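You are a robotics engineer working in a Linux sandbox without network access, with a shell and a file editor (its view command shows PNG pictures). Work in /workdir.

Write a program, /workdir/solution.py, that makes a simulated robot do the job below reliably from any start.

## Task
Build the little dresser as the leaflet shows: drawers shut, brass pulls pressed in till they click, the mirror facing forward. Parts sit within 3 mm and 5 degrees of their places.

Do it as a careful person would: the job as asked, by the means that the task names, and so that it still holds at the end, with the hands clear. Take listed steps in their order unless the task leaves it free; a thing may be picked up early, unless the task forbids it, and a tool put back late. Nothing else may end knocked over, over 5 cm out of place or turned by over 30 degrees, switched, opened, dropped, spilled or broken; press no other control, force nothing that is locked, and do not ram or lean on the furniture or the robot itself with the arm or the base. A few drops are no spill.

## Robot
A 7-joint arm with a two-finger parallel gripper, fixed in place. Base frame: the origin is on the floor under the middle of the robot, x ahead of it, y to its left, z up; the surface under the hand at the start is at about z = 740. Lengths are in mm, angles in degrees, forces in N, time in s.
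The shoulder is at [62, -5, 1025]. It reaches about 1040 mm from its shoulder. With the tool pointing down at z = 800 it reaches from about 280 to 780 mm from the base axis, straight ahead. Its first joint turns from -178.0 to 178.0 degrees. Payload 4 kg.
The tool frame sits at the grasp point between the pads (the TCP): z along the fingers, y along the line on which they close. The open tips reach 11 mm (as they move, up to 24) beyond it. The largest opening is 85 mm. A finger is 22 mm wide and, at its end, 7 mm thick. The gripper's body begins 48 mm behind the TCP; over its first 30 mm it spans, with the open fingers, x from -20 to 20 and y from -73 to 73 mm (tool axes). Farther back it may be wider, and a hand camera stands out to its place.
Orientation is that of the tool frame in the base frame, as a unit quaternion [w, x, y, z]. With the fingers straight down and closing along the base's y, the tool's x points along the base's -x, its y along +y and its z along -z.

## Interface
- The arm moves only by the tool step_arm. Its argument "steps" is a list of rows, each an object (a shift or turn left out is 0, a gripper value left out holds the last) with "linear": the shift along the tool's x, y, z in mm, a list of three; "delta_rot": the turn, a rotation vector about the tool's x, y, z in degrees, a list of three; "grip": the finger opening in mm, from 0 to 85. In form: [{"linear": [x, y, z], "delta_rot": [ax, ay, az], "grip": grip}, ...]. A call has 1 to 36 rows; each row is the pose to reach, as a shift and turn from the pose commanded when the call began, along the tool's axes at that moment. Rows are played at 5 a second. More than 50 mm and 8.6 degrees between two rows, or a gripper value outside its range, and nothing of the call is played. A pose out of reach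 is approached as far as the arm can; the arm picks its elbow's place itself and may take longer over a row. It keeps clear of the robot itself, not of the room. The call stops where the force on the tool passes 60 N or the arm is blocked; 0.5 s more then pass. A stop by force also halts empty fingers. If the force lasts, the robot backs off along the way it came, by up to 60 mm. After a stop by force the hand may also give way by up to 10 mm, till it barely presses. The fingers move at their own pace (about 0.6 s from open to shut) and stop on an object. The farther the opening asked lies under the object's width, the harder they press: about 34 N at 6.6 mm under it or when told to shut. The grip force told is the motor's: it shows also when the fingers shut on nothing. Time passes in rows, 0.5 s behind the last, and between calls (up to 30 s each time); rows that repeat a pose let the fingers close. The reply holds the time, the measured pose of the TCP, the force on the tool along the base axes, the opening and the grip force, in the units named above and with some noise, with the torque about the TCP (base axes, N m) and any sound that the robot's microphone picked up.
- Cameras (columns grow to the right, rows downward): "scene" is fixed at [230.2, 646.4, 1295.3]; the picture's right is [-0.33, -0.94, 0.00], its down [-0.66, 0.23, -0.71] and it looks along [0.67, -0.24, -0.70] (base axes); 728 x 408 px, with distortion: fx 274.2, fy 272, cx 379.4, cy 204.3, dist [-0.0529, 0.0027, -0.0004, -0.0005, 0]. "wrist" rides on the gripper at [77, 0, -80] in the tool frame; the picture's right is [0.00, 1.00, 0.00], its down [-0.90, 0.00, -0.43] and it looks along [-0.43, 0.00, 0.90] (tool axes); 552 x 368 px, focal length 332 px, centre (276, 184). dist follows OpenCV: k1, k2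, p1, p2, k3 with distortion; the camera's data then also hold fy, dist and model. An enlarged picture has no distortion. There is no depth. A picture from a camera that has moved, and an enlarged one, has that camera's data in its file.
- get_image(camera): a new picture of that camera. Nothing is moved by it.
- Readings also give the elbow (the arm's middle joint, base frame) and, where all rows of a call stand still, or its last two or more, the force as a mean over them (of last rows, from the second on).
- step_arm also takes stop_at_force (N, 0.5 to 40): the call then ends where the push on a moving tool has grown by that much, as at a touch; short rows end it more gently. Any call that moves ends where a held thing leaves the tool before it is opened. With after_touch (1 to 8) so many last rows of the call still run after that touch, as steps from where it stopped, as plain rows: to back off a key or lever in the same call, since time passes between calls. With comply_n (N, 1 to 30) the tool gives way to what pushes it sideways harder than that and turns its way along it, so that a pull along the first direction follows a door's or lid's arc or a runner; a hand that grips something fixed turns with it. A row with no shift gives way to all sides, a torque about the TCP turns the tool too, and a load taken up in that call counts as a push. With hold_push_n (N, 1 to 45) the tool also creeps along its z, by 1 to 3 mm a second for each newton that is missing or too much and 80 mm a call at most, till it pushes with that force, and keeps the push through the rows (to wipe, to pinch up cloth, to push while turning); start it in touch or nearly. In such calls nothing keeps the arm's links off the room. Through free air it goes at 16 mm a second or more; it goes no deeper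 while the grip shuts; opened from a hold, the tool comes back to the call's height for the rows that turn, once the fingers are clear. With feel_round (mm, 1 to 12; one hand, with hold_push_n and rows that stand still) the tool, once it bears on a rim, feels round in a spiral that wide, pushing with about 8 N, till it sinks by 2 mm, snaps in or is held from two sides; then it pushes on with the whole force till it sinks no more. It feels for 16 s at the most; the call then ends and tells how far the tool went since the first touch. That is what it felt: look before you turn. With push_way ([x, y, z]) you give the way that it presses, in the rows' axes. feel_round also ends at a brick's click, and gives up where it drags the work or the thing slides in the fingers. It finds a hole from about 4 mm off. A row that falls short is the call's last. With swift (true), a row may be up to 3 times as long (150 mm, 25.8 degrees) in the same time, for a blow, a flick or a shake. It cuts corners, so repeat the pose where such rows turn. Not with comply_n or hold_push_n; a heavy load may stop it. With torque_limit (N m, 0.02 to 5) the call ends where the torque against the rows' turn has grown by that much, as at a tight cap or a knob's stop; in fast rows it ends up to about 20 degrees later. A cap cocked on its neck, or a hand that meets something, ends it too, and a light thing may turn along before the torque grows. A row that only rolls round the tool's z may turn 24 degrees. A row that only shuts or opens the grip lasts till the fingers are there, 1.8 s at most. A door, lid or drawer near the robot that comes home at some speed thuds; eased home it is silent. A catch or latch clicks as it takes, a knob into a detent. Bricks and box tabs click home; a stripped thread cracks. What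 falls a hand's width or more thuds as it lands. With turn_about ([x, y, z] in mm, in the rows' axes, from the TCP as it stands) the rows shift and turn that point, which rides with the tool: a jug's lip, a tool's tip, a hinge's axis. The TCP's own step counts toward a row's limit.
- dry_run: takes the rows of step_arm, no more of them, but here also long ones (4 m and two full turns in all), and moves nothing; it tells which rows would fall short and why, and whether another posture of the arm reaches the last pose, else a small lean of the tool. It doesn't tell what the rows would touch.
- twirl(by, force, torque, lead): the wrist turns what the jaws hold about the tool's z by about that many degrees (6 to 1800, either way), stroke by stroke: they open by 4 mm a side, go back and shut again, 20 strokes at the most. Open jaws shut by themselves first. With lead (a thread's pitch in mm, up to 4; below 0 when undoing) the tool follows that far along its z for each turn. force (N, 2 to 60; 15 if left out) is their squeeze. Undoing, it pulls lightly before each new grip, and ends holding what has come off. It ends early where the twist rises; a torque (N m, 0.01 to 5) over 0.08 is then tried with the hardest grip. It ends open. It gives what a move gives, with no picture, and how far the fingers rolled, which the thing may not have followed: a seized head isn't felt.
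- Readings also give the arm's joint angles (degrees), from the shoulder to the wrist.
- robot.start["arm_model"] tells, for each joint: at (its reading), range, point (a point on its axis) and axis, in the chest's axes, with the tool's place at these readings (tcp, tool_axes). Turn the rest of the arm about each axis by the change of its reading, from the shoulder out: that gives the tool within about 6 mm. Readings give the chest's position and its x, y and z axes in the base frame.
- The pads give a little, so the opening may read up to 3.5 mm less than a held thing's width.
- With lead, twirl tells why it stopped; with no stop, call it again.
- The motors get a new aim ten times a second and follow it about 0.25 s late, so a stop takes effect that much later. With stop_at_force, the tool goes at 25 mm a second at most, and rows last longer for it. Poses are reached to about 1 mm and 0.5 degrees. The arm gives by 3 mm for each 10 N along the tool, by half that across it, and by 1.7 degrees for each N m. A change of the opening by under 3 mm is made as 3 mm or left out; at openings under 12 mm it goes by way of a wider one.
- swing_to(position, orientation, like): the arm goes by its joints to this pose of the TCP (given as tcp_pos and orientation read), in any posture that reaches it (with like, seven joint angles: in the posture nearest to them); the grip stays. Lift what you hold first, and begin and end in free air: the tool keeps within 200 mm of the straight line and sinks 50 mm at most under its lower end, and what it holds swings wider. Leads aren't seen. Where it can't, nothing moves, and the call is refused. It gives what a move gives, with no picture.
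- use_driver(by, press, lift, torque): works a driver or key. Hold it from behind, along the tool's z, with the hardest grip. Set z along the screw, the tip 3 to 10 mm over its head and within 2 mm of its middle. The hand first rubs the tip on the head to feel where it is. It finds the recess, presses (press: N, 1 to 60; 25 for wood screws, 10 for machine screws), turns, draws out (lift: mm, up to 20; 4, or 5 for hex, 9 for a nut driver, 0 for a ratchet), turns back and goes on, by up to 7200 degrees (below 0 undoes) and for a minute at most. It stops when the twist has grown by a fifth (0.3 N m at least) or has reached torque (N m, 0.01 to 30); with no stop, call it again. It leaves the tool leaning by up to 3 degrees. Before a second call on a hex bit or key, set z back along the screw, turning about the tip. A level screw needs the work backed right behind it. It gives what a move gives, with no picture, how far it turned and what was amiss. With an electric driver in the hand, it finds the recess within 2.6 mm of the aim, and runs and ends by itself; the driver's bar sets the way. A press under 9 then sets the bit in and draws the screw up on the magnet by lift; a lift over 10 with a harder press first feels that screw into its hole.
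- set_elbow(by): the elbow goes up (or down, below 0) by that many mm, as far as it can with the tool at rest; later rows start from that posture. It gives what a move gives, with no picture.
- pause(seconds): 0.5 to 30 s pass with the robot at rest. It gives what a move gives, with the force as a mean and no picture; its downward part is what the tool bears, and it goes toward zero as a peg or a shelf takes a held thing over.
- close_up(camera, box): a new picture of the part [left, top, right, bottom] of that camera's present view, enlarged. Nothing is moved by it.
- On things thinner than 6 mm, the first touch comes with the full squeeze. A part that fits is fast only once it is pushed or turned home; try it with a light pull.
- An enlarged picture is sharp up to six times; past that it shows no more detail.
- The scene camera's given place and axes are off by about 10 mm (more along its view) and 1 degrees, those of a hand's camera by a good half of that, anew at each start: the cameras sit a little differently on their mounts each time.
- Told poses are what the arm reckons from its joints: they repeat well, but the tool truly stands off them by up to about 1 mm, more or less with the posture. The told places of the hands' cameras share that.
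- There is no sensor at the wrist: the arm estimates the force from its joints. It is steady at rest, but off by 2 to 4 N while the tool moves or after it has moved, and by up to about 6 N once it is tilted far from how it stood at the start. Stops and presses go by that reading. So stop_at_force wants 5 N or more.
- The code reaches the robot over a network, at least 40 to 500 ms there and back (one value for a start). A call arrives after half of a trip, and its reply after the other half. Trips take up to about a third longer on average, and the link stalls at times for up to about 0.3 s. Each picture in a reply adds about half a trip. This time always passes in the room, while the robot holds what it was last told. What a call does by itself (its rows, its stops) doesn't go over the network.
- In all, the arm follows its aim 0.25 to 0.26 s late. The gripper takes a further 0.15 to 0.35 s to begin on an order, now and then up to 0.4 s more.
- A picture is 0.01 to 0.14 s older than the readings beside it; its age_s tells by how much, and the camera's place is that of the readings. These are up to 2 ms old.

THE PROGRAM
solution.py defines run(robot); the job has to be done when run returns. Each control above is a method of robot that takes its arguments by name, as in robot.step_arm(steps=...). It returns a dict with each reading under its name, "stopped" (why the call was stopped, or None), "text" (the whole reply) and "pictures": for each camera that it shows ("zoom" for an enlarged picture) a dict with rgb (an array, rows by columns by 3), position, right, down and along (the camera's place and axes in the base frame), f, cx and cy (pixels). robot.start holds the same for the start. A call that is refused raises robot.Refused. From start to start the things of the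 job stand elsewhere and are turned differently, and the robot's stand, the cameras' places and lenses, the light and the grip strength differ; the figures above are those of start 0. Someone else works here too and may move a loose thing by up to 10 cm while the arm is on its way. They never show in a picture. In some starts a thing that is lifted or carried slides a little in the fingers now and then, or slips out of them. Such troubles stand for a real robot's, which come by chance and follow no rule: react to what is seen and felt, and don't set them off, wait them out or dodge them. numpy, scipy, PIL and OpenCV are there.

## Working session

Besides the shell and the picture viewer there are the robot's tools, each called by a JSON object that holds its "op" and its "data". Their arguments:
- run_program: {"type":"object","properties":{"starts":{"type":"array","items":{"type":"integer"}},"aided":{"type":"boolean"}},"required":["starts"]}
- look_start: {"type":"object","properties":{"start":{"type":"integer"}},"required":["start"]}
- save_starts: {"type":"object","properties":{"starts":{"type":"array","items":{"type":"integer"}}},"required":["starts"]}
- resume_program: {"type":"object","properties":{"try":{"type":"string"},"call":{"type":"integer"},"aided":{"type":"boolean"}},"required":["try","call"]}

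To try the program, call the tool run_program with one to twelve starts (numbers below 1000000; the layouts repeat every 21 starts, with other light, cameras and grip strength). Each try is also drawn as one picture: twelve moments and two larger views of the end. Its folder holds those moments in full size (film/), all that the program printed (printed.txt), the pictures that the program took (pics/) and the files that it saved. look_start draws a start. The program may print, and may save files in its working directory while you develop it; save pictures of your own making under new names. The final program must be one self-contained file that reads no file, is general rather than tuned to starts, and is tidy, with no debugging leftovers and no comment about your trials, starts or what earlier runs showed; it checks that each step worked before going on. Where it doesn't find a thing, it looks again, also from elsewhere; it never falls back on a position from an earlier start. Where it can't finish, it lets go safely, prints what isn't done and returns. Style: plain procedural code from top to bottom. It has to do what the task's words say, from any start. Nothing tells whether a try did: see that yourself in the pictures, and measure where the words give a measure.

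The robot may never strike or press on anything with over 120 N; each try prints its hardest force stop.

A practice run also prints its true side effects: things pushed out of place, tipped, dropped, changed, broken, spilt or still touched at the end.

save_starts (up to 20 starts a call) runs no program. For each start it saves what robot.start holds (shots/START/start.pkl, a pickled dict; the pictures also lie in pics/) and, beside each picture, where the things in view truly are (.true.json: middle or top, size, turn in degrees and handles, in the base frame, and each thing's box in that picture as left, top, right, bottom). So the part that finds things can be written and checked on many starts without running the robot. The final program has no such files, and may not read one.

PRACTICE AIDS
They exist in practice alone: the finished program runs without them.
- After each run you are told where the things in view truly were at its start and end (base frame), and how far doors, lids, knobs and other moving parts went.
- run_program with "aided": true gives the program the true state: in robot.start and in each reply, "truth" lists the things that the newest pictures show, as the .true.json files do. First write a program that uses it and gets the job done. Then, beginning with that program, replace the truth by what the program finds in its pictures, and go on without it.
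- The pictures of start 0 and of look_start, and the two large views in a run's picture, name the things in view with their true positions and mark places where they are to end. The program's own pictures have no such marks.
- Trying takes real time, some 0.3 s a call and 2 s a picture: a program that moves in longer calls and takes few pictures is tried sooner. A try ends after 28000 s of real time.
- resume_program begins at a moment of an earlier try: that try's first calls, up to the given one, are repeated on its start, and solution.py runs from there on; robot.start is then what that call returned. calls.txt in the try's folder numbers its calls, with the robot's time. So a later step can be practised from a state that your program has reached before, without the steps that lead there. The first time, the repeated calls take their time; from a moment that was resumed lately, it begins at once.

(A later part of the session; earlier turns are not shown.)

```bash
cd /workdir; t=runs/024_start105/trace.txt; awk '/^== pull 1/,0' $t | grep -v "^ v.* plinth\| swing " | head -150 | cut -c1-200
```

```text
== pull 1 from call 268, real 1234 s
-- plan #268 pull 1 -45 w22.0 tool [  7.  -3.  23.   0. 176.   0.] rest None [480. -23. 748.] tilt 0 4s
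 #269 take g60 at [467.2, 203.6, 1007.7] F [-1 -1  1] w 60.4  
 v273 pull holder refine 0.96/117 -0.3 -0.3 0.2 -0.0 0.0 -0.1 e -1.3 -0.3 0.2 -0.4
   brass 1.00
 v273 pull 1 True e -1.3 -0.3 0.2 -0.4
 #274 take g36.0 at [617.1, 43.6, 853.2] F [-1  0  1] w 36.4  
 #275 take [ 0.2 -0.5 54.5] at [616.3, 39.8, 797.9] F [-2 -1  1] w 36.4  
 #276 take [-0.  0. 20.] at [616.4, 39.0, 778.7] F [1 0 0] w 36.4  
 #277 take g0 at [616.4, 39.1, 778.9] F [1 0 0] w 22.0  
 #278 take [ -2.1   0.  -29.9] at [616.5, 38.7, 808.8] F [ 0 -1  1] w 22.0  
 #284 set_down [ 2.   0.  29.9] at [485.8, -25.6, 776.5] F [0 0 0] w 22.0  
!#285 set_down [0.5 0.  7.5] at [485.9, -25.8, 771.8] F [-1 -1  0] w 22.0 stopped in row 9: touch 
 #286 set_down [-0.  -0.  -0.7] at [486.0, -25.8, 772.7] F [-1 -1  0] w 22.0  
 #287 let_go g36.0 at [486.0, -25.8, 772.7] F [-1 -1  0] w 36.0  
 #288 let_go [  0.  -0. -75.] at [480.9, -25.4, 847.2] F [ 0 -1  0] w 36.0  
-- plan #288 pull 1 -19 w16 tool [   0.  -21.   20. -114.  114.   24.]  0s
 #289 take g60 at [480.9, -25.4, 847.1] F [ 0 -1  0] w 60.0  
 v294 fit_pull 0.06 [ 0.8  0.6  0.  -0.  -0.   0.4] e -0.3 0.7 0.0 0.5
   brass 0.98
 v294 pull 1 True e -0.3 0.7 0.0 0.5
 #295 take g26 at [480.5, -74.6, 836.8] F [-1  1  0] w 26.0  
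 #296 take [ 0.2 -0.3 55.6] at [479.9, -52.0, 785.1] F [ 0 -1  1] w 26.0  
 #297 take [ 0.  0. 20.] at [479.7, -44.3, 766.8] F [ 0 -1  1] w 26.0  
 #298 take g0 at [480.1, -43.6, 767.0] F [-1 -1  0] w 16.0  
 #299 take [-12.2   0.  -27.4] at [479.8, -43.8, 797.0] F [0 0 0] w 16.0  
 v304 drawer 1 resser 0.94/40 0.0 -0.1 -0.0 -0.0 -0.0 0.2 e 0.7 1.5 -0.7 0.6
 #305 put_in [-17.9  -1.9   7.7] at [565.2, 209.5, 801.7] F [ 0 -2  2] w 16.0  
 v307 pull_slip 0.20 e 0.7 -0.3 -0.5 0.2
 v307 drawer 1 resser 0.98/90 0.1 -0.5 0.0 0.1 0.0 -0.1 e 0.5 0.6 -0.5 0.3
 #308 put_in [-1.8  0.1  0.8] at [562.7, 209.3, 801.7] F [-1 -2  1] w 16.0  
!#309 press_home [-10.1   0.    4.4] at [553.6, 208.5, 801.6] F [ 1 -2  1] w 16.0  {'heard': 'snap'}
 #310 let_go g26 at [551.8, 208.6, 802.0] F [-2 -2  2] w 26.0  
 #311 let_go [  0.   0. -75.] at [582.3, 210.8, 870.6] F [-3 -2  1] w 26.0  
 v312 drawer 1 resser 0.98/136 0.3 -0.0 0.1 0.1 -0.0 0.0 e 0.8 0.3 -0.9 0.3
   brass 0.50
   placed pull 1 [ 1.04 -0.48  0.57  0.38 -0.13 -0.  ]
== pull 2 from call 312, real 1354 s
-- plan #312 pull 2 -42 w22.0 tool [  7.  -3.  23.   0. 176.   0.] rest None [480. -23. 748.] tilt 0 4s
 #313 take g60 at [582.4, 210.9, 870.7] F [-3 -2  1] w 60.0  
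 v318 pull holder refine 0.91/134 -0.3 0.1 -0.1 -0.0 0.0 -0.0 e -1.6 -0.2 -0.1 -0.4
   brass 1.00
 v318 pull 2 True e -1.6 -0.2 -0.1 -0.4
 #319 take g36.0 at [615.8, 4.1, 853.2] F [ 0 -2  0] w 36.0  
 #320 take [-0.2 -0.1 54.9] at [615.5, 0.0, 798.7] F [ 1 -1  1] w 36.0  
 #321 take [-0.  0. 20.] at [615.4, -1.2, 778.7] F [-1 -2 -1] w 36.0  
 #322 take g0 at [615.4, -1.2, 778.8] F [-1 -2 -1] w 22.0  
 #323 take [ -2.1   0.  -29.9] at [615.7, -1.4, 808.8] F [-1 -2  0] w 22.0  
 #329 set_down [ 2.1  0.  29.9] at [486.7, -25.5, 777.1] F [-1 -1  1] w 22.0  
!#330 set_down [0.5 0.  7.5] at [486.7, -25.2, 771.7] F [-1 -1  1] w 22.0 stopped in row 9: touch 
 #331 set_down [-0.  -0.  -0.7] at [486.9, -25.2, 772.8] F [ 0 -2  0] w 22.0  
 #332 let_go g36.0 at [486.9, -25.2, 772.8] F [ 0 -2  0] w 36.0  
 #333 let_go [  0.  -0. -75.] at [482.2, -25.4, 846.9] F [ 0 -1 -1] w 36.0  
-- plan #333 pull 2 -15 w16 tool [   0.  -20.   20. -116.  116.   21.]  0s
 #334 take g60 at [482.1, -25.4, 846.8] F [ 0 -1 -1] w 60.0  
 v339 fit_pull 0.07 [ 1.1 -0.   0.   0.  -0.   0.7] e 0.2 0.7 0.0 0.7
   brass 0.98
 v339 pull 2 True e 0.2 0.7 0.0 0.7
 #340 take g26 at [479.9, -67.8, 838.2] F [-1  0  1] w 26.0  
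 #341 take [ 0.3 -1.3 54.5] at [481.5, -49.1, 787.1] F [-1  1  1] w 26.0  
 #342 take [ 0. -0. 20.] at [481.4, -42.0, 768.3] F [-1  0  1] w 26.0  
 #343 take g0 at [481.4, -42.0, 768.3] F [-1  0  1] w 16.0  
 #344 take [-10.3  -0.  -28.2] at [481.1, -42.9, 797.8] F [-1  0  0] w 16.0  
 v349 drawer 2 resser 0.86/40 0.0 -0.4 -0.0 -0.0 0.0 -0.2 e 2.4 1.4 -1.2 -0.1
 #350 put_in [-16.7   0.3   5.9] at [563.1, 208.1, 845.1] F [-2 -1  1] w 16.0  
 v352 pull_slip -0.00 e 1.4 0.4 -0.3 -0.0
 v352 drawer 2 resser 0.93/92 -1.4 -0.7 0.3 0.1 0.1 -0.1 e 1.0 0.6 -0.5 -0.2
 #353 put_in [-1.2  1.   0.4] at [561.3, 207.4, 845.0] F [-2 -1  0] w 16.0  
!#354 press_home [-10.3  -0.    3.7] at [552.1, 206.6, 845.2] F [ 3 -2  0] w 16.0  {'heard': 'snap'}
 #355 let_go g26 at [550.6, 206.9, 845.2] F [-1 -1  1] w 25.6  
 #356 let_go [ -0.  -0. -75.] at [576.2, 207.9, 915.6] F [-2 -2  1] w 25.6  
 v357 drawer 2 resser 0.96/136 0.0 0.4 0.0 0.0 0.0 -0.0 e 1.0 0.3 -0.9 -0.3
   brass 0.46
   placed pull 2 [-1.03 -0.98  0.98  0.18 -0.13 -0.  ]
== pull 3 from call 357, real 1467 s
-- plan #357 pull 3 -42 w22.0 tool [  7.  -3.  23.   0. 176.   0.] rest None [515. -93. 748.] tilt 0 4s
 #358 take g60 at [576.2, 207.9, 915.7] F [-2 -2  1] w 59.6  
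 v363 pull holder refine 0.88/122 0.1 0.2 -0.1 -0.0 0.0 -0.0 e -1.5 0.1 -0.1 -0.5
   brass 1.00
 v363 pull 3 True e -1.5 0.1 -0.1 -0.5
 #364 take g36.0 at [614.8, -35.8, 852.6] F [ 0 -1  0] w 35.6  
 #365 take [ 0.1 -0.3 54.4] at [614.2, -39.6, 798.8] F [ 0 -1  1] w 35.6  
 #366 take [ 0.  0. 20.] at [614.6, -40.4, 778.9] F [ 0 -1  1] w 35.6  
 #367 take g0 at [614.6, -40.4, 779.2] F [ 0 -1  2] w 22.0  
 #368 take [ -2.1   0.  -29.9] at [614.6, -41.2, 808.8] F [-1 -1  0] w 22.0  
 #374 set_down [ 1.9  0.  29.9] at [521.3, -95.9, 777.5] F [ 0 -2  0] w 22.0  
!#375 set_down [0.5 0.  7.5] at [520.9, -95.8, 772.3] F [ 0 -2  0] w 22.0 stopped in row 9: touch 
 #376 set_down [-0.   0.  -0.7] at [521.0, -95.8, 773.1] F [ 0 -2  0] w 22.0  
 #377 let_go g36.0 at [521.0, -95.8, 773.1] F [ 0 -2  0] w 35.6  
 #378 let_go [ -0.   0. -75.] at [516.4, -95.5, 848.0] F [-1 -1  1] w 35.6  
-- plan #378 pull 3 -16 w16 tool [   0.  -20.   20. -116.  116.   21.]  0s
 #379 take g60 at [516.3, -95.5, 848.0] F [-1 -1  1] w 60.8  
 v384 fit_pull 0.07 [ 0.9  0.5  0.   0.  -0.   0.2] e -0.1 0.7 -0.0 0.6
   brass 0.97
 v384 pull 3 True e -0.1 0.7 -0.0 0.6
 #385 take g26 at [514.8, -138.3, 838.1] F [-1  0  0] w 25.6  
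 #386 take [-0.2 -1.1 54.9] at [515.6, -119.4, 786.7] F [0 0 1] w 25.6  
 #387 take [-0.  0. 20.] at [516.2, -112.7, 768.0] F [ 0 -1  1] w 25.6  
 #388 take g0 at [516.2, -112.7, 768.0] F [-1 -1  0] w 16.0  
 #389 take [-10.3   0.  -28.2] at [516.4, -112.5, 798.2] F [0 0 0] w 16.0  
 v394 drawer 3 resser 0.57/9 -0.0 0.1 0.2 -0.0 0.0 -0.0 e 1.7 2.8 -0.8 -0.3
 #395 put_in [-16.7   0.3   5.9] at [563.3, 208.4, 886.9] F [-1 -2  1] w 16.0  
 v397 pull_slip -0.30 e 0.8 0.2 -0.5 0.2
 v397 drawer 3 resser 0.96/76 -0.7 -1.3 0.2 0.1 0.0 0.2 e 0.9 1.2 -0.5 0.0
 #398 put_in [-1.3  0.4 -0.1] at [562.3, 208.2, 887.3] F [ 0 -2  1] w 16.0  
!#399 press_home [-10.3  -0.    3.8] at [552.1, 207.8, 887.3] F [ 2 -2  0] w 16.0  {'heard': 'snap'}
 #400 let_go g26 at [551.1, 207.6, 887.1] F [ 0 -3  1] w 25.6  
 #401 let_go [ -0.   0. -75.] at [576.5, 208.7, 957.6] F [-2 -2  1] w 25.6  
 v402 drawer 3 resser 0.91/133 0.0 0.2 0.5 -0.1 -0.0 -0.0 e 0.7 0.6 -0.7 0.1
   brass 0.45
## At the pull 3: the pull 3 does not show in its place.
-- recover #402 lost ['pull 3'] held None
 #403 withdraw g30 at [576.5, 208.7, 957.6] F [-2 -2  1] w 29.6  
-- locate #409 pull 3 views 2 at [595. 227. 927.] tilt 156 share -0.58 merit -5.9 e 3.8 82.1 -29.8 18.1 17s
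-- locate #423 pull 3 views 4 at [ 642.  250. 1016.] tilt 54 share -0.91 merit -6.7 e 160.6 -78.1 60.5 -69.3 23s
-- locate #437 pull 3 views 3 at [619. 372. 988.] tilt 57 share -1.14 merit -18.1 e -1.4 37.3 218.4 -24.7 22s
-- locate #472 pull 3 views 10 at [ 3267.  4157. -8521.] tilt 75 share 0.00 merit -4633.5 e 7797.6 -972.3 -6919.4 -61.9 134s
-- locate #512 pull 3 views 12 at [  5696.   3087. -15106.] tilt 69 share 0.00 merit -7927.0 e -6965.6 10782.1 -11073.2 5.0 177s
## At the pull 3: the pull 3 is not to be found.
-- recover #512 lost ['pull 3'] held None
 #513 withdraw g30 at [234.2, -477.9, 1110.1] F [-2 -3  1] w 29.6  
-- locate #520 pull 3 views 2 at [729. 155. 924.] tilt 107 share -0.34 merit -7.9 e 150.4 -12.2 143.5 28.6 11s
-- locate #542 pull 3 views 4 at [737. 112. 918.] tilt 134 share -0.52 merit -9.9 e -44.8 -193.4 -113.6 -60.2 20s
-- locate #567 pull 3 views 4 at [755.  83. 893.] tilt 97 share -0.06 merit -0.9 e 43.5 169.1 -183.3 36.1 17s
-- locate #603 pull 3 views 10 at [ 3239.  4011. -8230.] tilt 160 share 0.00 merit -4489.3 e 2739.6 -2953.7 9316.5 -42.3 130s
-- locate #644 pull 3 views 12 at [  5216.   2562. -14361.] tilt 171 share 0.00 merit -7554.2 e 2685.8 1843.3 15690.8 -12.3 156s
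## At the pull 3: the pull 3 is not to be found.
-- recover #644 lost ['pull 3'] held None
 #645 withdraw g30 at [234.1, -478.0, 1109.8] F [ 0 -3  1] w 29.6  
-- locate #652 pull 3 views 2 at [731. 158. 928.] tilt 94 share -0.30 merit -6.6 e -99.1 16.7 185.0 5.9 10s
-- locate #674 pull 3 views 4 at [743. 119. 932.] tilt 101 share -0.63 merit -10.2 e 9.6 87.3 -217.7 23.1 21s
-- locate #698 pull 3 views 4 at [756.  86. 898.] tilt 72 share -0.08 merit -1.4 e -64.2 143.9 -199.3 -53.5 18s
-- locate #734 pull 3 views 10 at [ 3209.  4076. -8403.] tilt 7 share 0.00 merit -4574.5 e -3705.9 39.7 -9631.8 -45.0 137s
-- locate #774 pull 3 views 12 at [  4430.   2704. -12852.] tilt 131 share 0.00 merit -6800.9 e 10380.0 -2679.6 9612.0 -10.0 161s
## At the pull 3: the pull 3 is not to be found.
-- recover #774 lost ['pull 3'] held None
 #775 withdraw g30 at [234.0, -477.8, 1110.0] F [ 0 -3  2] w 29.6  
-- locate #783 pull 3 views 2 at [730. 158. 929.] tilt 59 share -0.31 merit -6.5 e 209.6 10.5 -8.2 69.6 10s
-- locate #805 pull 3 views 4 at [737. 112. 920.] tilt 159 share -0.54 merit -10.2 e -73.6 -203.4 -73.6 -54.5 20s
-- locate #830 pull 3 views 4 at [749. 159. 903.] tilt 113 share -0.32 merit -5.1 e -136.2 16.2 175.2 29.3 19s
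-- locate #866 pull 3 views 10 at [ 3310.  4206. -8684.] tilt 145 share 0.00 merit -4715.0 e -5493.9 2913.4 8640.0 -6.9 138s
-- locate #906 pull 3 views 12 at [  4131.   2153. -11336.] tilt 53 share 0.00 merit -6041.3 e 7774.1 4753.9 -8974.6 -10.9 163s
## At the pull 3: the pull 3 is not to be found.
-- recover #906 lost ['pull 3'] held None
 #907 withdraw g30 at [233.9, -478.1, 1110.0] F [ 0 -2  1] w 29.6  
-- locate #914 pull 3 views 2 at [ 673.  216. 1011.] tilt 137 share -1.26 merit -17.0 e -137.5 -13.3 -144.3 52.5 12s
-- locate #935 pull 3 views 4 at [ 660.  233. 1085.] tilt 136 share -0.68 merit -10.6 e -71.4 -58.4 -235.7 29.4 23s
-- locate #958 pull 3 views 4 at [ 635.  319. 1083.] tilt 104 share -0.93 merit -14.3 e 146.2 94.1 -198.2 7.9 26s
-- locate #993 pull 3 views 10 at [ 3351.  4142. -8616.] tilt 72 share 0.00 merit -4683.5 e -6941.8 -3784.6 -7018.0 42.8 139s
-- locate #1034 pull 3 views 12 at [  4027.   2077. -11033.] tilt 14 share 0.00 merit -5889.3 e 2070.7 -1191.9 -12230.8 14.2 154s
```

```bash
cd /workdir; t=runs/024_start106/trace.txt; awk '/^== pull 1/,/^== post/' $t | grep -v "^ v.* plinth\| swing \|resser\| g60\|holder refine" | cut -c1-150 | head -230
```

```text
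== pull 1 from call 366, real 2082 s
-- plan #366 pull 1 -50 w22.0 tool [  7.  -3.  23.   0. 176.   0.] rest None [ 503. -200.  748.] tilt 0 4s
   brass 1.00
 v371 pull 1 True e -0.1 -1.0 -0.1 -0.2
 #372 take g36.0 at [662.7, -128.0, 853.0] F [0 0 0] w 36.9  
 #373 take [ 0.3  1.5 54.8] at [663.4, -131.3, 798.9] F [0 1 3] w 36.9  
 #374 take [-0. -0. 20.] at [663.6, -132.2, 778.3] F [0 1 3] w 36.9  
 #375 take g0 at [663.7, -132.2, 778.5] F [0 1 3] w 22.0  
 #376 take [ -2.1   0.  -29.9] at [663.9, -132.7, 808.5] F [1 1 0] w 22.0  
!#379 set_down swing_to at [576.5, -184.2, 864.4] F [1 0 1] w 0.0 the held thing left the tool {'heard': 'thud'}
## At the pull 1: the pull 1 slipped out of the fingers.
-- recover #379 lost ['pull 1'] held None
 #380 withdraw g30 at [576.5, -184.0, 864.5] F [1 0 1] w 30.1  
-- locate #392 pull 1 views 3 at [ 620. -186.  749.] tilt 83 share 0.56 merit 10.8 e 0.8 -1.2 -0.1 -25.5 16s
!#406 views_from swing_to at [566.3, -201.8, 784.3] F [3 0 4] w 30.1  
!#407 views_from pause at [566.9, -201.6, 784.9] F [3 0 4] w 30.1  
-- locate #408 pull 1 views 3 at [ 620. -186.  747.] tilt 92 share 0.63 merit 12.4 e 0.6 -0.7 0.5 -62.8 14s
!#410 views_from swing_to at [510.7, -72.6, 1017.5] F [1 0 5] w 30.1  
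-- plan #417 pull 1 -44 w16.0 tool [  -0.   -9.   21.  125. -125.    4.] rest None [ 503. -200.  748.] tilt 0 4s
 v425 fit_pull 0.09 [ 0.7 -0.4 -0.2 -1.1 -0.  -0.9] e 1.1 -1.1 -0.8 0.0
   brass 0.99
 v425 pull 1 True e 1.1 -1.1 -0.8 0.0
 #426 take g30.0 at [611.3, -185.3, 842.2] F [1 2 1] w 30.1  
 #427 take [-0.5 -0.8 54.6] at [612.7, -186.3, 787.6] F [0 0 2] w 30.1  
 #428 take [ 0.  0. 20.] at [612.3, -186.1, 768.1] F [1 1 2] w 30.1  
 #429 take g0 at [612.4, -186.1, 768.4] F [1 1 3] w 16.1  
 #430 take [  0.2  -0.  -30. ] at [612.1, -186.6, 797.9] F [1 1 1] w 16.1  
 #435 set_down [-2.   0.  29.9] at [502.1, -208.9, 774.6] F [0 0 2] w 16.1  
!#436 set_down [-0.5  0.   7.5] at [502.9, -209.1, 768.5] F [0 0 4] w 16.1  
!#437 set_down [ 0.   0.  -0.7] at [503.1, -209.1, 768.5] F [1 0 4] w 16.1  
 #438 let_go g30.0 at [501.9, -209.4, 767.9] F [1 0 1] w 30.1  
 #439 let_go [  0.   0. -75.] at [502.8, -204.3, 843.3] F [1 1 1] w 30.1  
-- plan #439 pull 1 -24 w16 tool [   0.  -22.   20. -112.  112.   28.]  0s
 v444 fit_pull 0.06 [ 1.1 -0.7 -0.   0.  -0.   0.4] e -0.4 -0.7 -0.0 0.3
   brass 0.98
 v444 pull 1 True e -0.4 -0.7 -0.0 0.3
 #445 take g26 at [503.1, -257.6, 833.4] F [0 1 2] w 26.0  
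 #446 take [ 0.5 -1.6 54.5] at [505.0, -232.1, 785.4] F [0 1 3] w 26.0  
 #447 take [ 0.  0. 20.] at [505.1, -222.7, 767.5] F [0 1 3] w 26.0  
 #448 take g0 at [505.2, -222.6, 767.7] F [0 1 3] w 16.1  
 #449 take [-14.1   0.  -26.5] at [505.0, -223.2, 798.1] F [0 1 2] w 16.1  
!#451 put_in swing_to at [545.9, -173.2, 995.1] F [ 2  2 10] w 0.0 the held thing left the tool {'heard': 'thud'}
## At the pull 1: the pull 1 slipped out of the fingers.
-- recover #451 lost ['pull 1'] held None
 #452 withdraw g30 at [543.4, -176.1, 986.6] F [2 0 2] w 30.1  
-- locate #462 pull 1 views 3 at [ 565. -231.  749.] tilt 92 share 0.48 merit 9.7 e -0.7 0.9 1.2 -38.5 14s
!#477 views_from swing_to at [530.0, -222.0, 831.0] F [0 2 4] w 30.1  
!#478 views_from swing_to at [526.6, -270.0, 784.9] F [0 1 4] w 30.1  
!#479 views_from pause at [526.8, -270.1, 785.0] F [0 1 4] w 30.1  
-- locate #480 pull 1 views 4 at [ 566. -231.  747.] tilt 93 share 0.65 merit 12.0 e 0.5 0.5 1.1 -35.9 17s
-- plan #488 pull 1 -44 w22.0 tool [  5.  -3.  21. 180.   0.   6.] rest None [ 503. -235.  748.] tilt 0 3s
 v494 fit_pull 0.08 [ 0.1  0.7 -0.2  0.8 -0.  -1. ] e 1.1 1.2 -0.8 -0.7
   brass 0.97
 v494 pull 1 True e 1.1 1.2 -0.8 -0.7
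 #495 take g36.0 at [568.3, -227.8, 843.8] F [0 0 1] w 36.0  
 #496 take [-0.5 -0.1 55.4] at [564.7, -226.8, 788.4] F [1 2 2] w 36.0  
 #497 take [ 0. -0. 20.] at [563.0, -226.3, 768.2] F [1 1 2] w 36.0  
 #498 take g0 at [563.1, -226.3, 768.5] F [1 1 3] w 22.0  
 #499 take [  2.   -1.4 -29.9] at [563.2, -226.3, 798.6] F [0 1 1] w 22.0  
!#501 set_down swing_to at [521.0, -251.5, 928.9] F [1 1 2] w 0.0 the held thing left the tool {'heard': 'thud'}
## At the pull 1: the pull 1 slipped out of the fingers.
-- recover #501 lost ['pull 1'] held None
 #502 withdraw g30 at [521.6, -251.9, 930.6] F [1 1 3] w 30.1  
-- locate #514 pull 1 views 3 at [ 519. -254.  748.] tilt 135 share 0.43 merit 8.7 e 0.5 1.6 0.4 3.4 14s
-- locate #530 pull 1 views 4 at [ 519. -254.  747.] tilt 79 share 0.62 merit 11.6 e -1.1 1.2 0.4 -3.2 16s
-- plan #537 pull 1 -44 w22.0 tool [  5.  -3.  21.   0. 176.   0.] rest None [ 503. -235.  748.] tilt 0 3s
 v543 fit_pull 0.07 [-0.3 -0.3 -0.   1.  -0.   0.2] e -0.8 0.8 -1.1 0.8
   brass 0.95
 v543 pull 1 True e -0.8 0.8 -1.1 0.8
 #544 take g36.0 at [519.8, -255.2, 842.7] F [0 2 2] w 36.0  
 #545 take [ 0.3 -1.2 54.8] at [522.9, -253.9, 788.1] F [0 1 3] w 36.0  
 #546 take [-0.  0. 20.] at [523.9, -252.6, 768.6] F [1 0 2] w 36.0  
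 #547 take g0 at [524.0, -252.7, 768.8] F [1 1 3] w 22.0  
 #548 take [ -2.1   0.9 -29.9] at [524.1, -252.9, 798.6] F [2 1 1] w 22.0  
 #551 set_down [ 2.1  0.  29.9] at [508.6, -237.7, 775.0] F [1 1 3] w 22.0  
!#552 set_down [0.5 0.  7.5] at [508.0, -237.8, 768.7] F [1 0 6] w 22.0  
!#553 set_down [-0.   0.  -0.7] at [508.0, -237.8, 768.7] F [1 0 6] w 22.0  
 #554 let_go g36.0 at [507.9, -237.8, 768.0] F [2 0 2] w 36.0  
 #555 let_go [  0.   0. -75.] at [503.1, -238.1, 843.1] F [0 2 1] w 36.0  
-- plan #555 pull 1 -25 w16 tool [   0.  -22.   20. -112.  112.   28.]  0s
 v561 fit_pull 0.06 [-0.5  0.2 -0.   0.   0.  -0.4] e -1.0 -0.0 0.0 0.3
   brass 0.97
 v561 pull 1 True e -1.0 -0.0 0.0 0.3
 #562 take g26 at [502.0, -292.6, 834.0] F [-1  1  2] w 26.0  
 #563 take [ 0.2  1.  55. ] at [500.6, -267.0, 785.5] F [0 1 3] w 26.0  
!#564 take [ 0.  0. 20.] at [501.2, -258.0, 767.4] F [1 1 4] w 26.0  
!#565 take g0 at [501.2, -258.1, 767.5] F [1 1 4] w 16.1  
 #566 take [-14.1  -0.3 -26.5] at [501.1, -257.4, 797.7] F [-1  1  2] w 16.1  
!#568 put_in swing_to at [543.1, -180.0, 1023.8] F [1 1 7] w 0.0 the held thing left the tool {'heard': 'thud'}
## At the pull 1: the pull 1 slipped out of the fingers.
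-- recover #568 lost ['pull 1'] held None
 #569 withdraw g30 at [541.5, -182.6, 1017.3] F [2 0 3] w 30.1  
-- locate #579 pull 1 views 3 at [ 613. -179.  751.] tilt 91 share 0.46 merit 7.8 e -0.7 -0.0 -1.1 -18.5 13s
!#592 views_from swing_to at [600.1, -181.4, 967.5] F [2 1 4] w 30.1  
!#593 views_from swing_to at [559.8, -195.3, 786.6] F [2 1 4] w 30.1  
!#594 views_from pause at [560.1, -195.2, 787.0] F [2 1 4] w 30.1  
-- locate #595 pull 1 views 3 at [ 613. -179.  750.] tilt 92 share 0.54 merit 9.6 e -0.6 -0.7 -0.8 -2.1 13s
-- plan #604 pull 1 -72 w16.0 tool [ -0.  10.  19. 116. 116. -21.] rest None [ 500. -203.  748.] tilt 0 2s
!#607 take swing_to at [591.9, 148.3, 1091.4] F [-2  1  4] w 60.1  
!#608 take swing_to at [628.5, -32.9, 1092.9] F [0 2 5] w 60.1  
 v614 fit_pull 0.08 [-0.2  0.2 -0.  -0.  -0.   0.1] e 0.3 -0.5 0.9 5.4
   brass 0.98
 v614 pull 1 True e 0.3 -0.5 0.9 5.4
 #615 take g30.0 at [524.6, -184.4, 791.5] F [1 0 3] w 30.1  
 #616 take [ 0.4  0.2 55.1] at [575.9, -181.7, 771.8] F [1 0 3] w 30.1  
!#617 take [ 0. -0. 20.] at [594.6, -180.6, 764.3] F [0 0 4] w 30.1  
!#618 take g0 at [594.5, -180.7, 764.3] F [0 0 4] w 16.1  
!#619 take [ 27.9   0.  -11.1] at [594.5, -180.8, 793.9] F [2 1 2] w 0.0 stopped in row 10: the held thing left the tool 
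## At the pull 1: the pull 1 slipped out of the fingers.
-- recover #619 lost ['pull 1'] held None
 #620 withdraw g30 at [594.4, -180.7, 793.9] F [2 1 2] w 30.1  
!#624 keep_above swing_to at [530.7, -176.1, 1170.1] F [2 1 4] w 30.1  
!#628 views_from swing_to at [605.8, -69.8, 1006.6] F [1 0 4] w 30.1  
!#629 views_from swing_to at [581.1, -34.3, 989.4] F [0 2 4] w 30.1  
-- locate #641 pull 1 views 3 at [ 592. -165.  748.] tilt 95 share 0.52 merit 10.3 e 0.2 2.2 0.9 -28.3 13s
!#655 views_from swing_to at [566.7, -174.1, 930.2] F [1 1 4] w 30.1  
!#656 views_from swing_to at [538.4, -181.7, 783.7] F [2 1 6] w 30.1  
!#657 views_from pause at [538.9, -182.1, 784.4] F [2 1 6] w 30.1  
-- locate #658 pull 1 views 3 at [ 593. -165.  747.] tilt 72 share 0.63 merit 12.0 e 0.5 1.4 -0.8 5.2 12s
!#660 views_from swing_to at [487.4, -40.5, 982.6] F [1 1 4] w 30.1  
-- plan #667 pull 1 -44 w22.0 tool [  5.  -3.  21.   0. 176.   0.] rest None [ 503. -200.  748.] tilt 0 4s
 v675 fit_pull 0.06 [-0.4 -0.4 -0.3  0.1 -0.   0.2] e -0.9 1.1 -1.0 0.5
   brass 0.98
 v675 pull 1 True e -0.9 1.1 -1.0 0.5
 #676 take g36.0 at [595.1, -166.7, 843.6] F [1 0 2] w 36.0  
 #677 take [ 0.5 -0.8 55.3] at [596.9, -164.0, 788.4] F [0 0 3] w 36.0  
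 #678 take [-0. -0. 20.] at [597.1, -163.0, 768.5] F [0 1 2] w 36.0  
 #679 take g0 at [597.1, -163.0, 768.4] F [0 1 2] w 22.0  
 #680 take [ -2.    0.9 -29.9] at [596.4, -163.0, 798.1] F [1 1 1] w 22.0  
 #683 set_down [ 2.1  0.  29.9] at [508.1, -202.9, 774.6] F [0 0 2] w 22.0  
!#684 set_down [0.5 0.  7.5] at [508.0, -202.7, 768.4] F [0 1 5] w 22.0  
!#685 set_down [-0.   0.  -0.7] at [508.1, -202.7, 768.4] F [0 1 5] w 22.0  
 #686 let_go g36.0 at [507.7, -202.6, 767.9] F [0 0 2] w 36.0  
 #687 let_go [  0.   0. -75.] at [502.6, -203.0, 842.9] F [0 2 0] w 36.0  
-- plan #687 pull 1 -24 w16 tool [   0.  -22.   20. -112.  112.   28.]  0s
 v693 fit_pull 0.06 [-0.8  0.4  0.  -0.  -0.   0.4] e -0.9 0.3 0.0 0.5
   brass 0.97
 v693 pull 1 True e -0.9 0.3 0.0 0.5
 #694 take g26 at [503.2, -257.7, 833.8] F [0 1 3] w 26.0  
 #695 take [ 0.4  0.4 54.8] at [503.1, -232.1, 785.5] F [-1  1  3] w 26.0  
!#696 take [-0. -0. 20.] at [502.8, -222.9, 767.6] F [-1  1  5] w 26.0  
!#697 take g0 at [502.8, -223.0, 767.6] F [-1  1  5] w 16.1  
 #698 take [-14.1  -0.  -26.5] at [502.8, -223.1, 798.0] F [0 1 3] w 16.1  
 #705 put_in [-15.9   0.4   8.7] at [595.3, 33.3, 802.6] F [0 0 0] w 16.1  
 v707 pull_slip -0.50 e 0.1 1.3 -0.1 -0.4
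 #708 put_in [-1.3 -0.7  0.4] at [593.7, 34.4, 802.2] F [-1  0  0] w 16.1  
!#709 press_home [-9.7  0.   5.2] at [583.5, 32.5, 802.2] F [1 0 1] w 16.1  {'heard': 'snap'}
 #710 let_go g26 at [583.1, 32.6, 802.0] F [-1  0  2] w 25.7  
 #711 let_go [ -0.  -0. -75.] at [617.7, 38.9, 868.0] F [-1  2  0] w 25.7  
   brass 0.52
   placed pull 1 [ 0.74 -0.55  0.74 -0.22  0.07 -0.  ]
== pull 2 from call 712, real 3064 s
-- plan #712 pull 2 -42 w22.0 tool [  7.  -3.  23.   0. 176.   0.] rest None [ 503. -200.  748.] tilt 0 4s
   brass 1.00
 v718 pull 2 True e -0.2 -1.6 -0.3 0.4
 #719 take g36.0 at [659.3, -166.9, 853.4] F [1 2 1] w 35.6  
 #720 take [-0.2  1.7 55.1] at [660.6, -171.1, 797.8] F [0 0 2] w 35.6  
 #721 take [-0.  0. 20.] at [660.8, -172.1, 778.3] F [0 1 2] w 35.6  
 #722 take g0 at [660.9, -172.1, 778.5] F [0 1 2] w 22.0  
 #723 take [ -2.1   0.  -29.9] at [660.6, -172.0, 808.3] F [0 0 0] w 22.0  
 #729 set_down [ 2.2  0.  29.9] at [509.4, -202.9, 777.1] F [0 1 3] w 22.0  
!#730 set_down [0.6 0.  7.5] at [509.6, -203.0, 771.8] F [0 1 6] w 22.0  
!#731 set_down [-0.1  0.  -0.7] at [509.7, -203.1, 771.8] F [0 1 6] w 22.0  
 #732 let_go g36.0 at [509.4, -203.0, 771.8] F [0 1 2] w 35.6  
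 #733 let_go [  0.   0. -75.] at [503.5, -202.4, 844.9] F [0 1 0] w 35.6  
-- plan #733 pull 2 -15 w16 tool [   0.  -20.   20. -116.  116.   21.]  0s
 v739 fit_pull 0.05 [ 0.5  0.4  0.  -0.  -0.   0.3] e -1.1 -0.2 0.0 0.5
   brass 0.91
 v739 pull 2 True e -1.1 -0.2 0.0 0.5
 #740 take g26 at [503.8, -246.5, 838.1] F [-2  2  2] w 25.7  
 #741 take [-0.4 -0.6 55.3] at [504.1, -226.5, 786.3] F [0 1 2] w 25.7  
 #742 take [-0. -0. 20.] at [504.4, -219.7, 767.5] F [-1  1  3] w 25.7  
 #743 take g0 at [504.5, -219.7, 767.5] F [0 0 3] w 16.1  
 #744 take [-10.3   0.  -28.2] at [504.5, -220.2, 797.6] F [0 1 0] w 16.1  
 #751 put_in [-16.2   0.7   6. ] at [591.7, 32.2, 844.3] F [0 2 0] w 16.1  
 v753 pull_slip -2.00 e 0.3 0.8 1.8 -0.3 tilt 82
## At the pull 2: the pull 2 has slid in the fingers.
-- recover #753 lost [] held pull 2
 #754 withdraw [ 47.2   0.2 -16.6] at [641.0, 39.1, 844.1] F [-1  2 -1] w 16.1  
!#758 set_down swing_to at [537.3, -185.2, 925.3] F [ 0  1 -2] w 0.0 the held thing left the tool {'heard': 'thud'}
## At the pull 2: the pull 2 slipped out of the fingers.
-- recover #758 lost ['pull 2'] held None
 #759 withdraw g30 at [539.2, -184.4, 930.9] F [0 1 2] w 30.1  
-- locate #771 pull 2 views 3 at [ 565. -210.  748.] tilt 90 share 0.52 merit 10.3 e 0.4 -0.3 -1.3 83.9 15s
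-- locate #788 pull 2 views 4 at [ 565. -210.  747.] tilt 80 share 0.63 merit 12.3 e -0.7 -0.2 -1.1 4.6 18s
-- plan #796 pull 2 -35 w16.0 tool [   0.   -5.   21. -125.  125.    4.] rest None [ 503. -200.  748.] tilt 0 4s
 v802 fit_pull 0.07 [ 0.7  0.2  0.1  0.8 -0.   0.1] e 1.6 -0.1 -0.8 -0.0
   brass 0.99
 v802 pull 2 True e 1.6 -0.1 -0.8 -0.0
 #803 take g30.0 at [563.6, -205.2, 842.8] F [1 1 2] w 30.1  
 #804 take [ 0.7 -0.8 55. ] at [563.2, -207.3, 787.5] F [0 2 2] w 30.1  
 #805 take [ 0.  0. 20.] at [563.5, -208.2, 768.0] F [0 1 1] w 30.1  
 #806 take g0 at [563.5, -208.3, 768.0] F [0 1 1] w 16.1  
!#807 take [ -2.1  -0.  -29.9] at [564.0, -208.3, 797.5] F [0 1 0] w 0.0 stopped in row 9: the held thing left the tool 
## At the pull 2: the pull 2 slipped out of the fingers.
-- recover #807 lost ['pull 2'] held None
 #808 withdraw g30 at [563.9, -208.3, 797.6] F [0 1 0] w 30.1  
 #809 withdraw [  0.   0. -50.] at [562.8, -205.3, 847.4] F [ 1  1 -1] w 30.1  
-- locate #822 pull 2 views 3 at [ 584. -170.  748.] tilt 111 share 0.48 merit 10.1 e 0.6 -0.1 0.7 -11.0 14s
-- locate #835 pull 2 views 3 at [ 584. -171.  747.] tilt 111 share 0.59 merit 11.7 e -0.4 -0.6 0.8 -2.7 13s
-- plan #843 pull 2 -16 w16 tool [   0.  -20.   20. -116.  116.   21.]  0s
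 v849 fit_pull 0.06 [ 0.3  0.5 -0.   1.2 -0.   0.1] e -0.2 -0.1 -0.8 -0.3
   brass 0.99
 v849 pull 2 True e -0.2 -0.1 -0.8 -0.3
 #850 take g26 at [580.5, -211.6, 838.6] F [0 1 2] w 26.0  
 #851 take [ 0.8 -0.6 55.7] at [582.5, -193.7, 785.3] F [0 0 1] w 26.0  
 #852 take [ 0.  0. 20.] at [582.9, -187.1, 766.0] F [0 1 2] w 26.0  
 #853 take g0 at [582.9, -187.2, 766.1] F [0 1 2] w 16.1  
 #854 take [-10.4   0.1 -28.1] at [583.7, -187.0, 796.5] F [-1  2  1] w 16.1  
 #861 put_in [-17.7   1.    6.1] at [592.1, 31.6, 843.7] F [0 2 0] w 16.1  
 v863 pull_slip -0.65 e -0.0 1.4 -0.9 0.3
 #864 put_in [-0.9  0.1  0.1] at [591.3, 31.7, 843.9] F [0 2 0] w 16.1  
 #865 press_home [-10.3   0.    3.7] at [581.0, 29.6, 844.1] F [3 2 0] w 16.1  
!#866 press_home [-1.9  0.   0.7] at [579.5, 29.5, 843.7] F [ 4  3 -1] w 16.1  {'heard': 'snap'}
 #867 let_go g26 at [578.7, 29.4, 843.9] F [1 2 0] w 26.0  
 #868 let_go [ -0.  -0. -75.] at [603.5, 33.3, 915.0] F [0 1 0] w 26.0  
   brass 0.47
   placed pull 2 [-0.51 -0.81  0.66 -0.33  0.16 -0.  ]
== pull 3 from call 869, real 3615 s
-- plan #869 pull 3 -42 w22.0 tool [  7.  -3.  23.   0. 176.   0.] rest None [ 503. -200.  748.] tilt 0 3s
   brass 1.00
 v875 pull 3 True e -0.2 -0.5 -0.3 0.4
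 #876 take g36.0 at [656.2, -206.9, 852.7] F [2 1 1] w 36.0  
 #877 take [ 0.   0.7 54.9] at [656.8, -210.4, 797.9] F [0 1 2] w 36.0  
 #878 take [ 0.  0. 20.] at [657.0, -211.8, 778.3] F [1 1 2] w 36.0  
 #879 take g0 at [657.0, -212.0, 778.3] F [1 1 1] w 22.0  
 #880 take [ -2.1   0.  -29.9] at [656.6, -212.2, 808.1] F [ 2  1 -1] w 22.0  
 #887 set_down [ 2.1  0.  29.9] at [508.7, -203.1, 777.2] F [1 1 2] w 22.0  
!#888 set_down [0.5 0.  7.5] at [509.1, -202.6, 771.4] F [-1  0  5] w 22.0  
!#889 set_down [-0.   0.  -0.7] at [509.2, -202.7, 771.4] F [-1  0  5] w 22.0  
```

```bash
cd /workdir; f(){ awk "/^== $2/,0" runs/024_start$1/trace.txt | grep -v "^ v.* plinth\| swing \|resser\| g60\|holder refine\|views_from\| g[23][0-9]\|let_go" | cut -c1-150 | head -$3; echo; }; f 108 "pull 1" 62; f 114 "pull 2" 36
```

```text
== pull 1 from call 289, real 1330 s
-- plan #289 pull 1 -45 w22.0 tool [  7.  -3.  23.   0. 176.   0.] rest None [389. 570. 748.] tilt 0 4s
   brass 1.00
 v295 pull 1 True e -1.7 0.5 -1.0 0.3
 #297 take [-1.9  0.1 56.3] at [500.7, 493.8, 797.1] F [1 0 1] w 36.3  
 #298 take [ 0.  0. 20.] at [501.5, 493.0, 777.0] F [ 1 -1  1] w 36.3  
 #299 take g0 at [501.5, 493.0, 777.1] F [ 1 -1  1] w 21.9  
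 #300 take [ -2.1   0.  -29.9] at [501.2, 493.2, 807.5] F [ 0  0 -1] w 21.9  
 #304 set_down [ 2.1  0.  29.9] at [396.8, 571.8, 776.1] F [0 0 0] w 21.9  
 #305 set_down [0.5 0.  7.5] at [396.4, 572.2, 770.1] F [0 0 3] w 21.9  
 #306 set_down [-0.   0.  -0.7] at [396.4, 572.2, 770.1] F [0 0 3] w 21.9  
-- plan #308 pull 1 -18 w16 tool [   0.  -22.   20. -112.  112.   28.]  0s
 v315 fit_pull 0.17 [ 1.2 -1.1  0.   0.   0.   0.5] e 0.1 0.1 0.0 0.4
   brass 1.00
 v315 pull 1 True e 0.1 0.1 0.0 0.4
 #317 take [ 1.7 -1.6 54.7] at [406.7, 543.3, 784.9] F [ 0 -2 -1] w 26.1  
 #318 take [ 0. -0. 20.] at [402.4, 550.9, 767.3] F [ 1 -1  0] w 26.1  
 #319 take g0 at [402.4, 550.9, 767.4] F [ 1 -1  0] w 15.9  
 #320 take [-14.1   0.  -26.5] at [402.0, 550.7, 797.5] F [ 0 -2  0] w 15.9  
 #327 put_in [-17.    0.1   9.1] at [303.2, 277.2, 801.5] F [-1 -1  0] w 15.9  
 v329 pull_slip -0.80 e -0.1 -0.4 0.5 -0.3
 #330 put_in [-1.7 -0.8 -0.1] at [303.0, 278.5, 802.8] F [-1 -1  0] w 15.9  
!#331 press_home [-9.7 -0.   5.1] at [298.6, 286.4, 802.3] F [ 2 -6  0] w 15.9  {'heard': 'snap'}
   brass 0.64
   placed pull 1 [ 0.87 -0.13  1.77  0.18 -0.1  -0.  ]
== pull 2 from call 334, real 1446 s
-- plan #334 pull 2 -42 w22.0 tool [  7.  -3.  23.   0. 176.   0.] rest None [496. 326. 748.] tilt 0 5s
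   brass 1.00
 v340 pull 2 True e -1.3 -0.1 -1.3 0.3
 #342 take [-1.1 -0.3 55.3] at [525.7, 461.6, 797.3] F [-1  0  0] w 35.7  
 #343 take [ 0.  0. 20.] at [526.3, 461.0, 777.1] F [0 0 0] w 35.7  
 #344 take g0 at [526.4, 461.0, 777.4] F [0 0 0] w 21.9  
 #345 take [ -2.1   0.  -29.9] at [526.6, 460.8, 807.2] F [0 1 1] w 21.9  
 #349 set_down [ 2.2  0.  29.9] at [503.3, 322.9, 776.5] F [0 0 0] w 21.9  
 #350 set_down [0.6 0.  7.5] at [503.5, 323.2, 770.1] F [-1  0  3] w 21.9  
 #351 set_down [-0.1  0.  -0.7] at [503.4, 323.2, 770.1] F [-1  0  1] w 21.9  
-- plan #353 pull 2 -15 w16 tool [   0.  -20.   20. -116.  116.   21.]  0s
 v360 fit_pull 0.16 [ 0.6 -0.7 -0.  -0.  -0.  -0.5] e -0.4 0.3 -0.0 -0.3
   brass 0.99
 v360 pull 2 True e -0.4 0.3 -0.0 -0.3
 #362 take [ 1.7 -0.6 54.4] at [496.9, 297.4, 786.4] F [ 1 -1  1] w 26.1  
 #363 take [ 0.  0. 20.] at [497.3, 304.3, 767.7] F [-1 -1  0] w 26.1  
 #364 take g0 at [497.3, 304.3, 767.7] F [-1 -1  0] w 15.9  
 #365 take [-10.3   0.  -28.2] at [496.5, 304.3, 797.7] F [ 0 -1  0] w 15.9  
 #369 put_in [-16.2  -0.8   5.7] at [302.9, 279.6, 844.2] F [ 0 -2 -1] w 15.9  
 v371 pull_slip 6.95 e -0.0 0.1 0.5 -0.3
## At the pull 2: the pull 2 has slid in the fingers.
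-- recover #371 lost [] held pull 2
 #372 withdraw [ 47.    0.  -17.1] at [330.7, 237.8, 844.4] F [1 0 0] w 15.9  
 #376 set_down [10.3  0.  28.2] at [355.6, 199.8, 772.9] F [0 1 0] w 15.9  
!#377 set_down [2.6 0.  7. ] at [355.3, 200.1, 767.8] F [ 1 -1  0] w 15.9 stopped in row 7: touch 
 #378 set_down [-0.2  0.  -0.7] at [355.3, 200.5, 768.7] F [1 0 0] w 15.9  
-- plan #387 pull 2 -15 w16 tool [   0.  -20.   20. -116.  116.   21.]  0s
 v394 fit_pull 0.17 [-0.6 -1.   0.  -0.  -0.   0.7] e -1.1 -0.5 -0.0 -0.2
   brass 0.98
 v394 pull 2 True e -1.1 -0.5 -0.0 -0.2
 #396 take [ 1.5 -0.7 54.4] at [356.3, 193.3, 786.5] F [ 1 -1  0] w 25.5  
 #397 take [-0.  0. 20.] at [356.3, 200.0, 768.3] F [ 0 -1  0] w 25.5  
 #398 take g0 at [356.3, 200.1, 767.3] F [ 1 -1  0] w 15.9  
 #399 take [-10.3   0.  -28.2] at [356.1, 200.2, 797.5] F [ 0 -1 -1] w 15.9  
 #403 put_in [-16.7  -0.2   5.6] at [302.1, 279.8, 843.9] F [ 0 -2 -1] w 15.9  
 v405 pull_slip 6.95 e -0.1 -0.4 -0.2 -0.3

== pull 2 from call 433, real 1902 s
-- plan #433 pull 2 -42 w22.0 tool [  7.  -3.  23.   0. 176.   0.] rest None [ 504. -272.  748.] tilt 0 5s
   brass 1.00
 v438 pull 2 True e -0.6 -0.4 0.5 -0.2
 #440 take [ 0.2  0.1 54.7] at [596.8, -163.4, 798.2] F [0 2 1] w 35.6  
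 #441 take [-0. -0. 20.] at [596.8, -165.0, 778.7] F [2 0 1] w 35.6  
 #442 take g0 at [596.9, -165.0, 778.8] F [1 0 0] w 22.1  
 #443 take [ -2.1   0.  -29.9] at [596.8, -164.9, 808.6] F [ 0  0 -3] w 22.1  
!#444 set_down swing_to at [600.4, -168.7, 891.2] F [ 0  0 -1] w 0.0 the held thing left the tool {'heard': 'thud'}
## At the pull 2: the pull 2 slipped out of the fingers.
-- recover #444 lost ['pull 2'] held None
 #446 withdraw [ -0.   0. -50.] at [599.2, -165.1, 937.2] F [ 0  2 -2] w 29.9  
-- locate #458 pull 2 views 3 at [ 591. -158.  741.] tilt 83 share 0.02 merit -3.8 e -1.7 15.3 5.0 -3.4 25s
-- locate #493 pull 2 views 10 at [ 1840.  1144. -6464.] tilt 96 share 0.00 merit -3605.1 e 6851.2 1806.2 2270.4 74.6 148s
-- locate #535 pull 2 views 12 at [ 2664.  1437. -5677.] tilt 53 share 0.00 merit -3212.1 e 4506.7 2253.3 -4774.9 5.8 155s
## At the pull 2: the pull 2 is not to be found.
-- recover #535 lost ['pull 2'] held None
-- locate #548 pull 2 views 3 at [ 592. -158.  747.] tilt 83 share 0.01 merit -3.7 e 1.7 -8.8 4.5 -11.8 22s
-- locate #583 pull 2 views 10 at [ 1672.  1043. -5540.] tilt 106 share 0.00 merit -3143.2 e 5959.8 -1146.8 2322.2 46.3 132s
-- locate #625 pull 2 views 12 at [ 2278.  1123. -4261.] tilt 164 share 0.00 merit -2503.3 e -346.4 -562.1 5402.0 24.0 158s
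## At the pull 2: the pull 2 is not to be found.
-- recover #625 lost ['pull 2'] held None
-- locate #638 pull 2 views 3 at [ 593. -158.  746.] tilt 97 share -0.03 merit -3.9 e -0.7 -9.7 -3.7 3.4 26s
-- locate #673 pull 2 views 10 at [ 1851.  1137. -6406.] tilt 148 share 0.00 merit -3576.1 e -2663.4 2174.2 6535.0 13.2 143s
-- locate #715 pull 2 views 12 at [ 2481.  1315. -5078.] tilt 128 share 0.00 merit -2912.3 e 4413.4 -1022.2 4383.9 47.6 158s
## At the pull 2: the pull 2 is not to be found.
-- recover #715 lost ['pull 2'] held None
-- locate #728 pull 2 views 3 at [ 592. -158.  747.] tilt 97 share -0.06 merit -4.9 e -2.2 -8.2 -4.6 -12.9 24s
-- locate #763 pull 2 views 10 at [ 1842.  1191. -6679.] tilt 77 share 0.00 merit -3712.4 e 7536.5 360.9 -1303.4 -7.7 139s
-- locate #803 pull 2 views 12 at [ 2514.  1315. -5152.] tilt 48 share 0.00 merit -2949.5 e 3401.2 3023.0 -4475.0 -13.2 163s
## At the pull 2: the pull 2 is not to be found.
-- recover #803 lost ['pull 2'] held None
-- locate #816 pull 2 views 3 at [ 592. -158.  748.] tilt 97 share 0.00 merit -4.1 e -1.2 -7.9 -4.6 -1.6 27s
-- locate #851 pull 2 views 10 at [ 1706.  1125. -5930.] tilt 76 share 0.00 merit -3338.0 e -5750.7 2198.0 -3108.1 58.2 137s
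-- locate #893 pull 2 views 12 at [ 2614.  1446. -5696.] tilt 6 share 0.00 merit -3220.7 e 971.5 -2080.0 -6555.7 36.0 162s
## At the pull 2: the pull 2 is not to be found.
```

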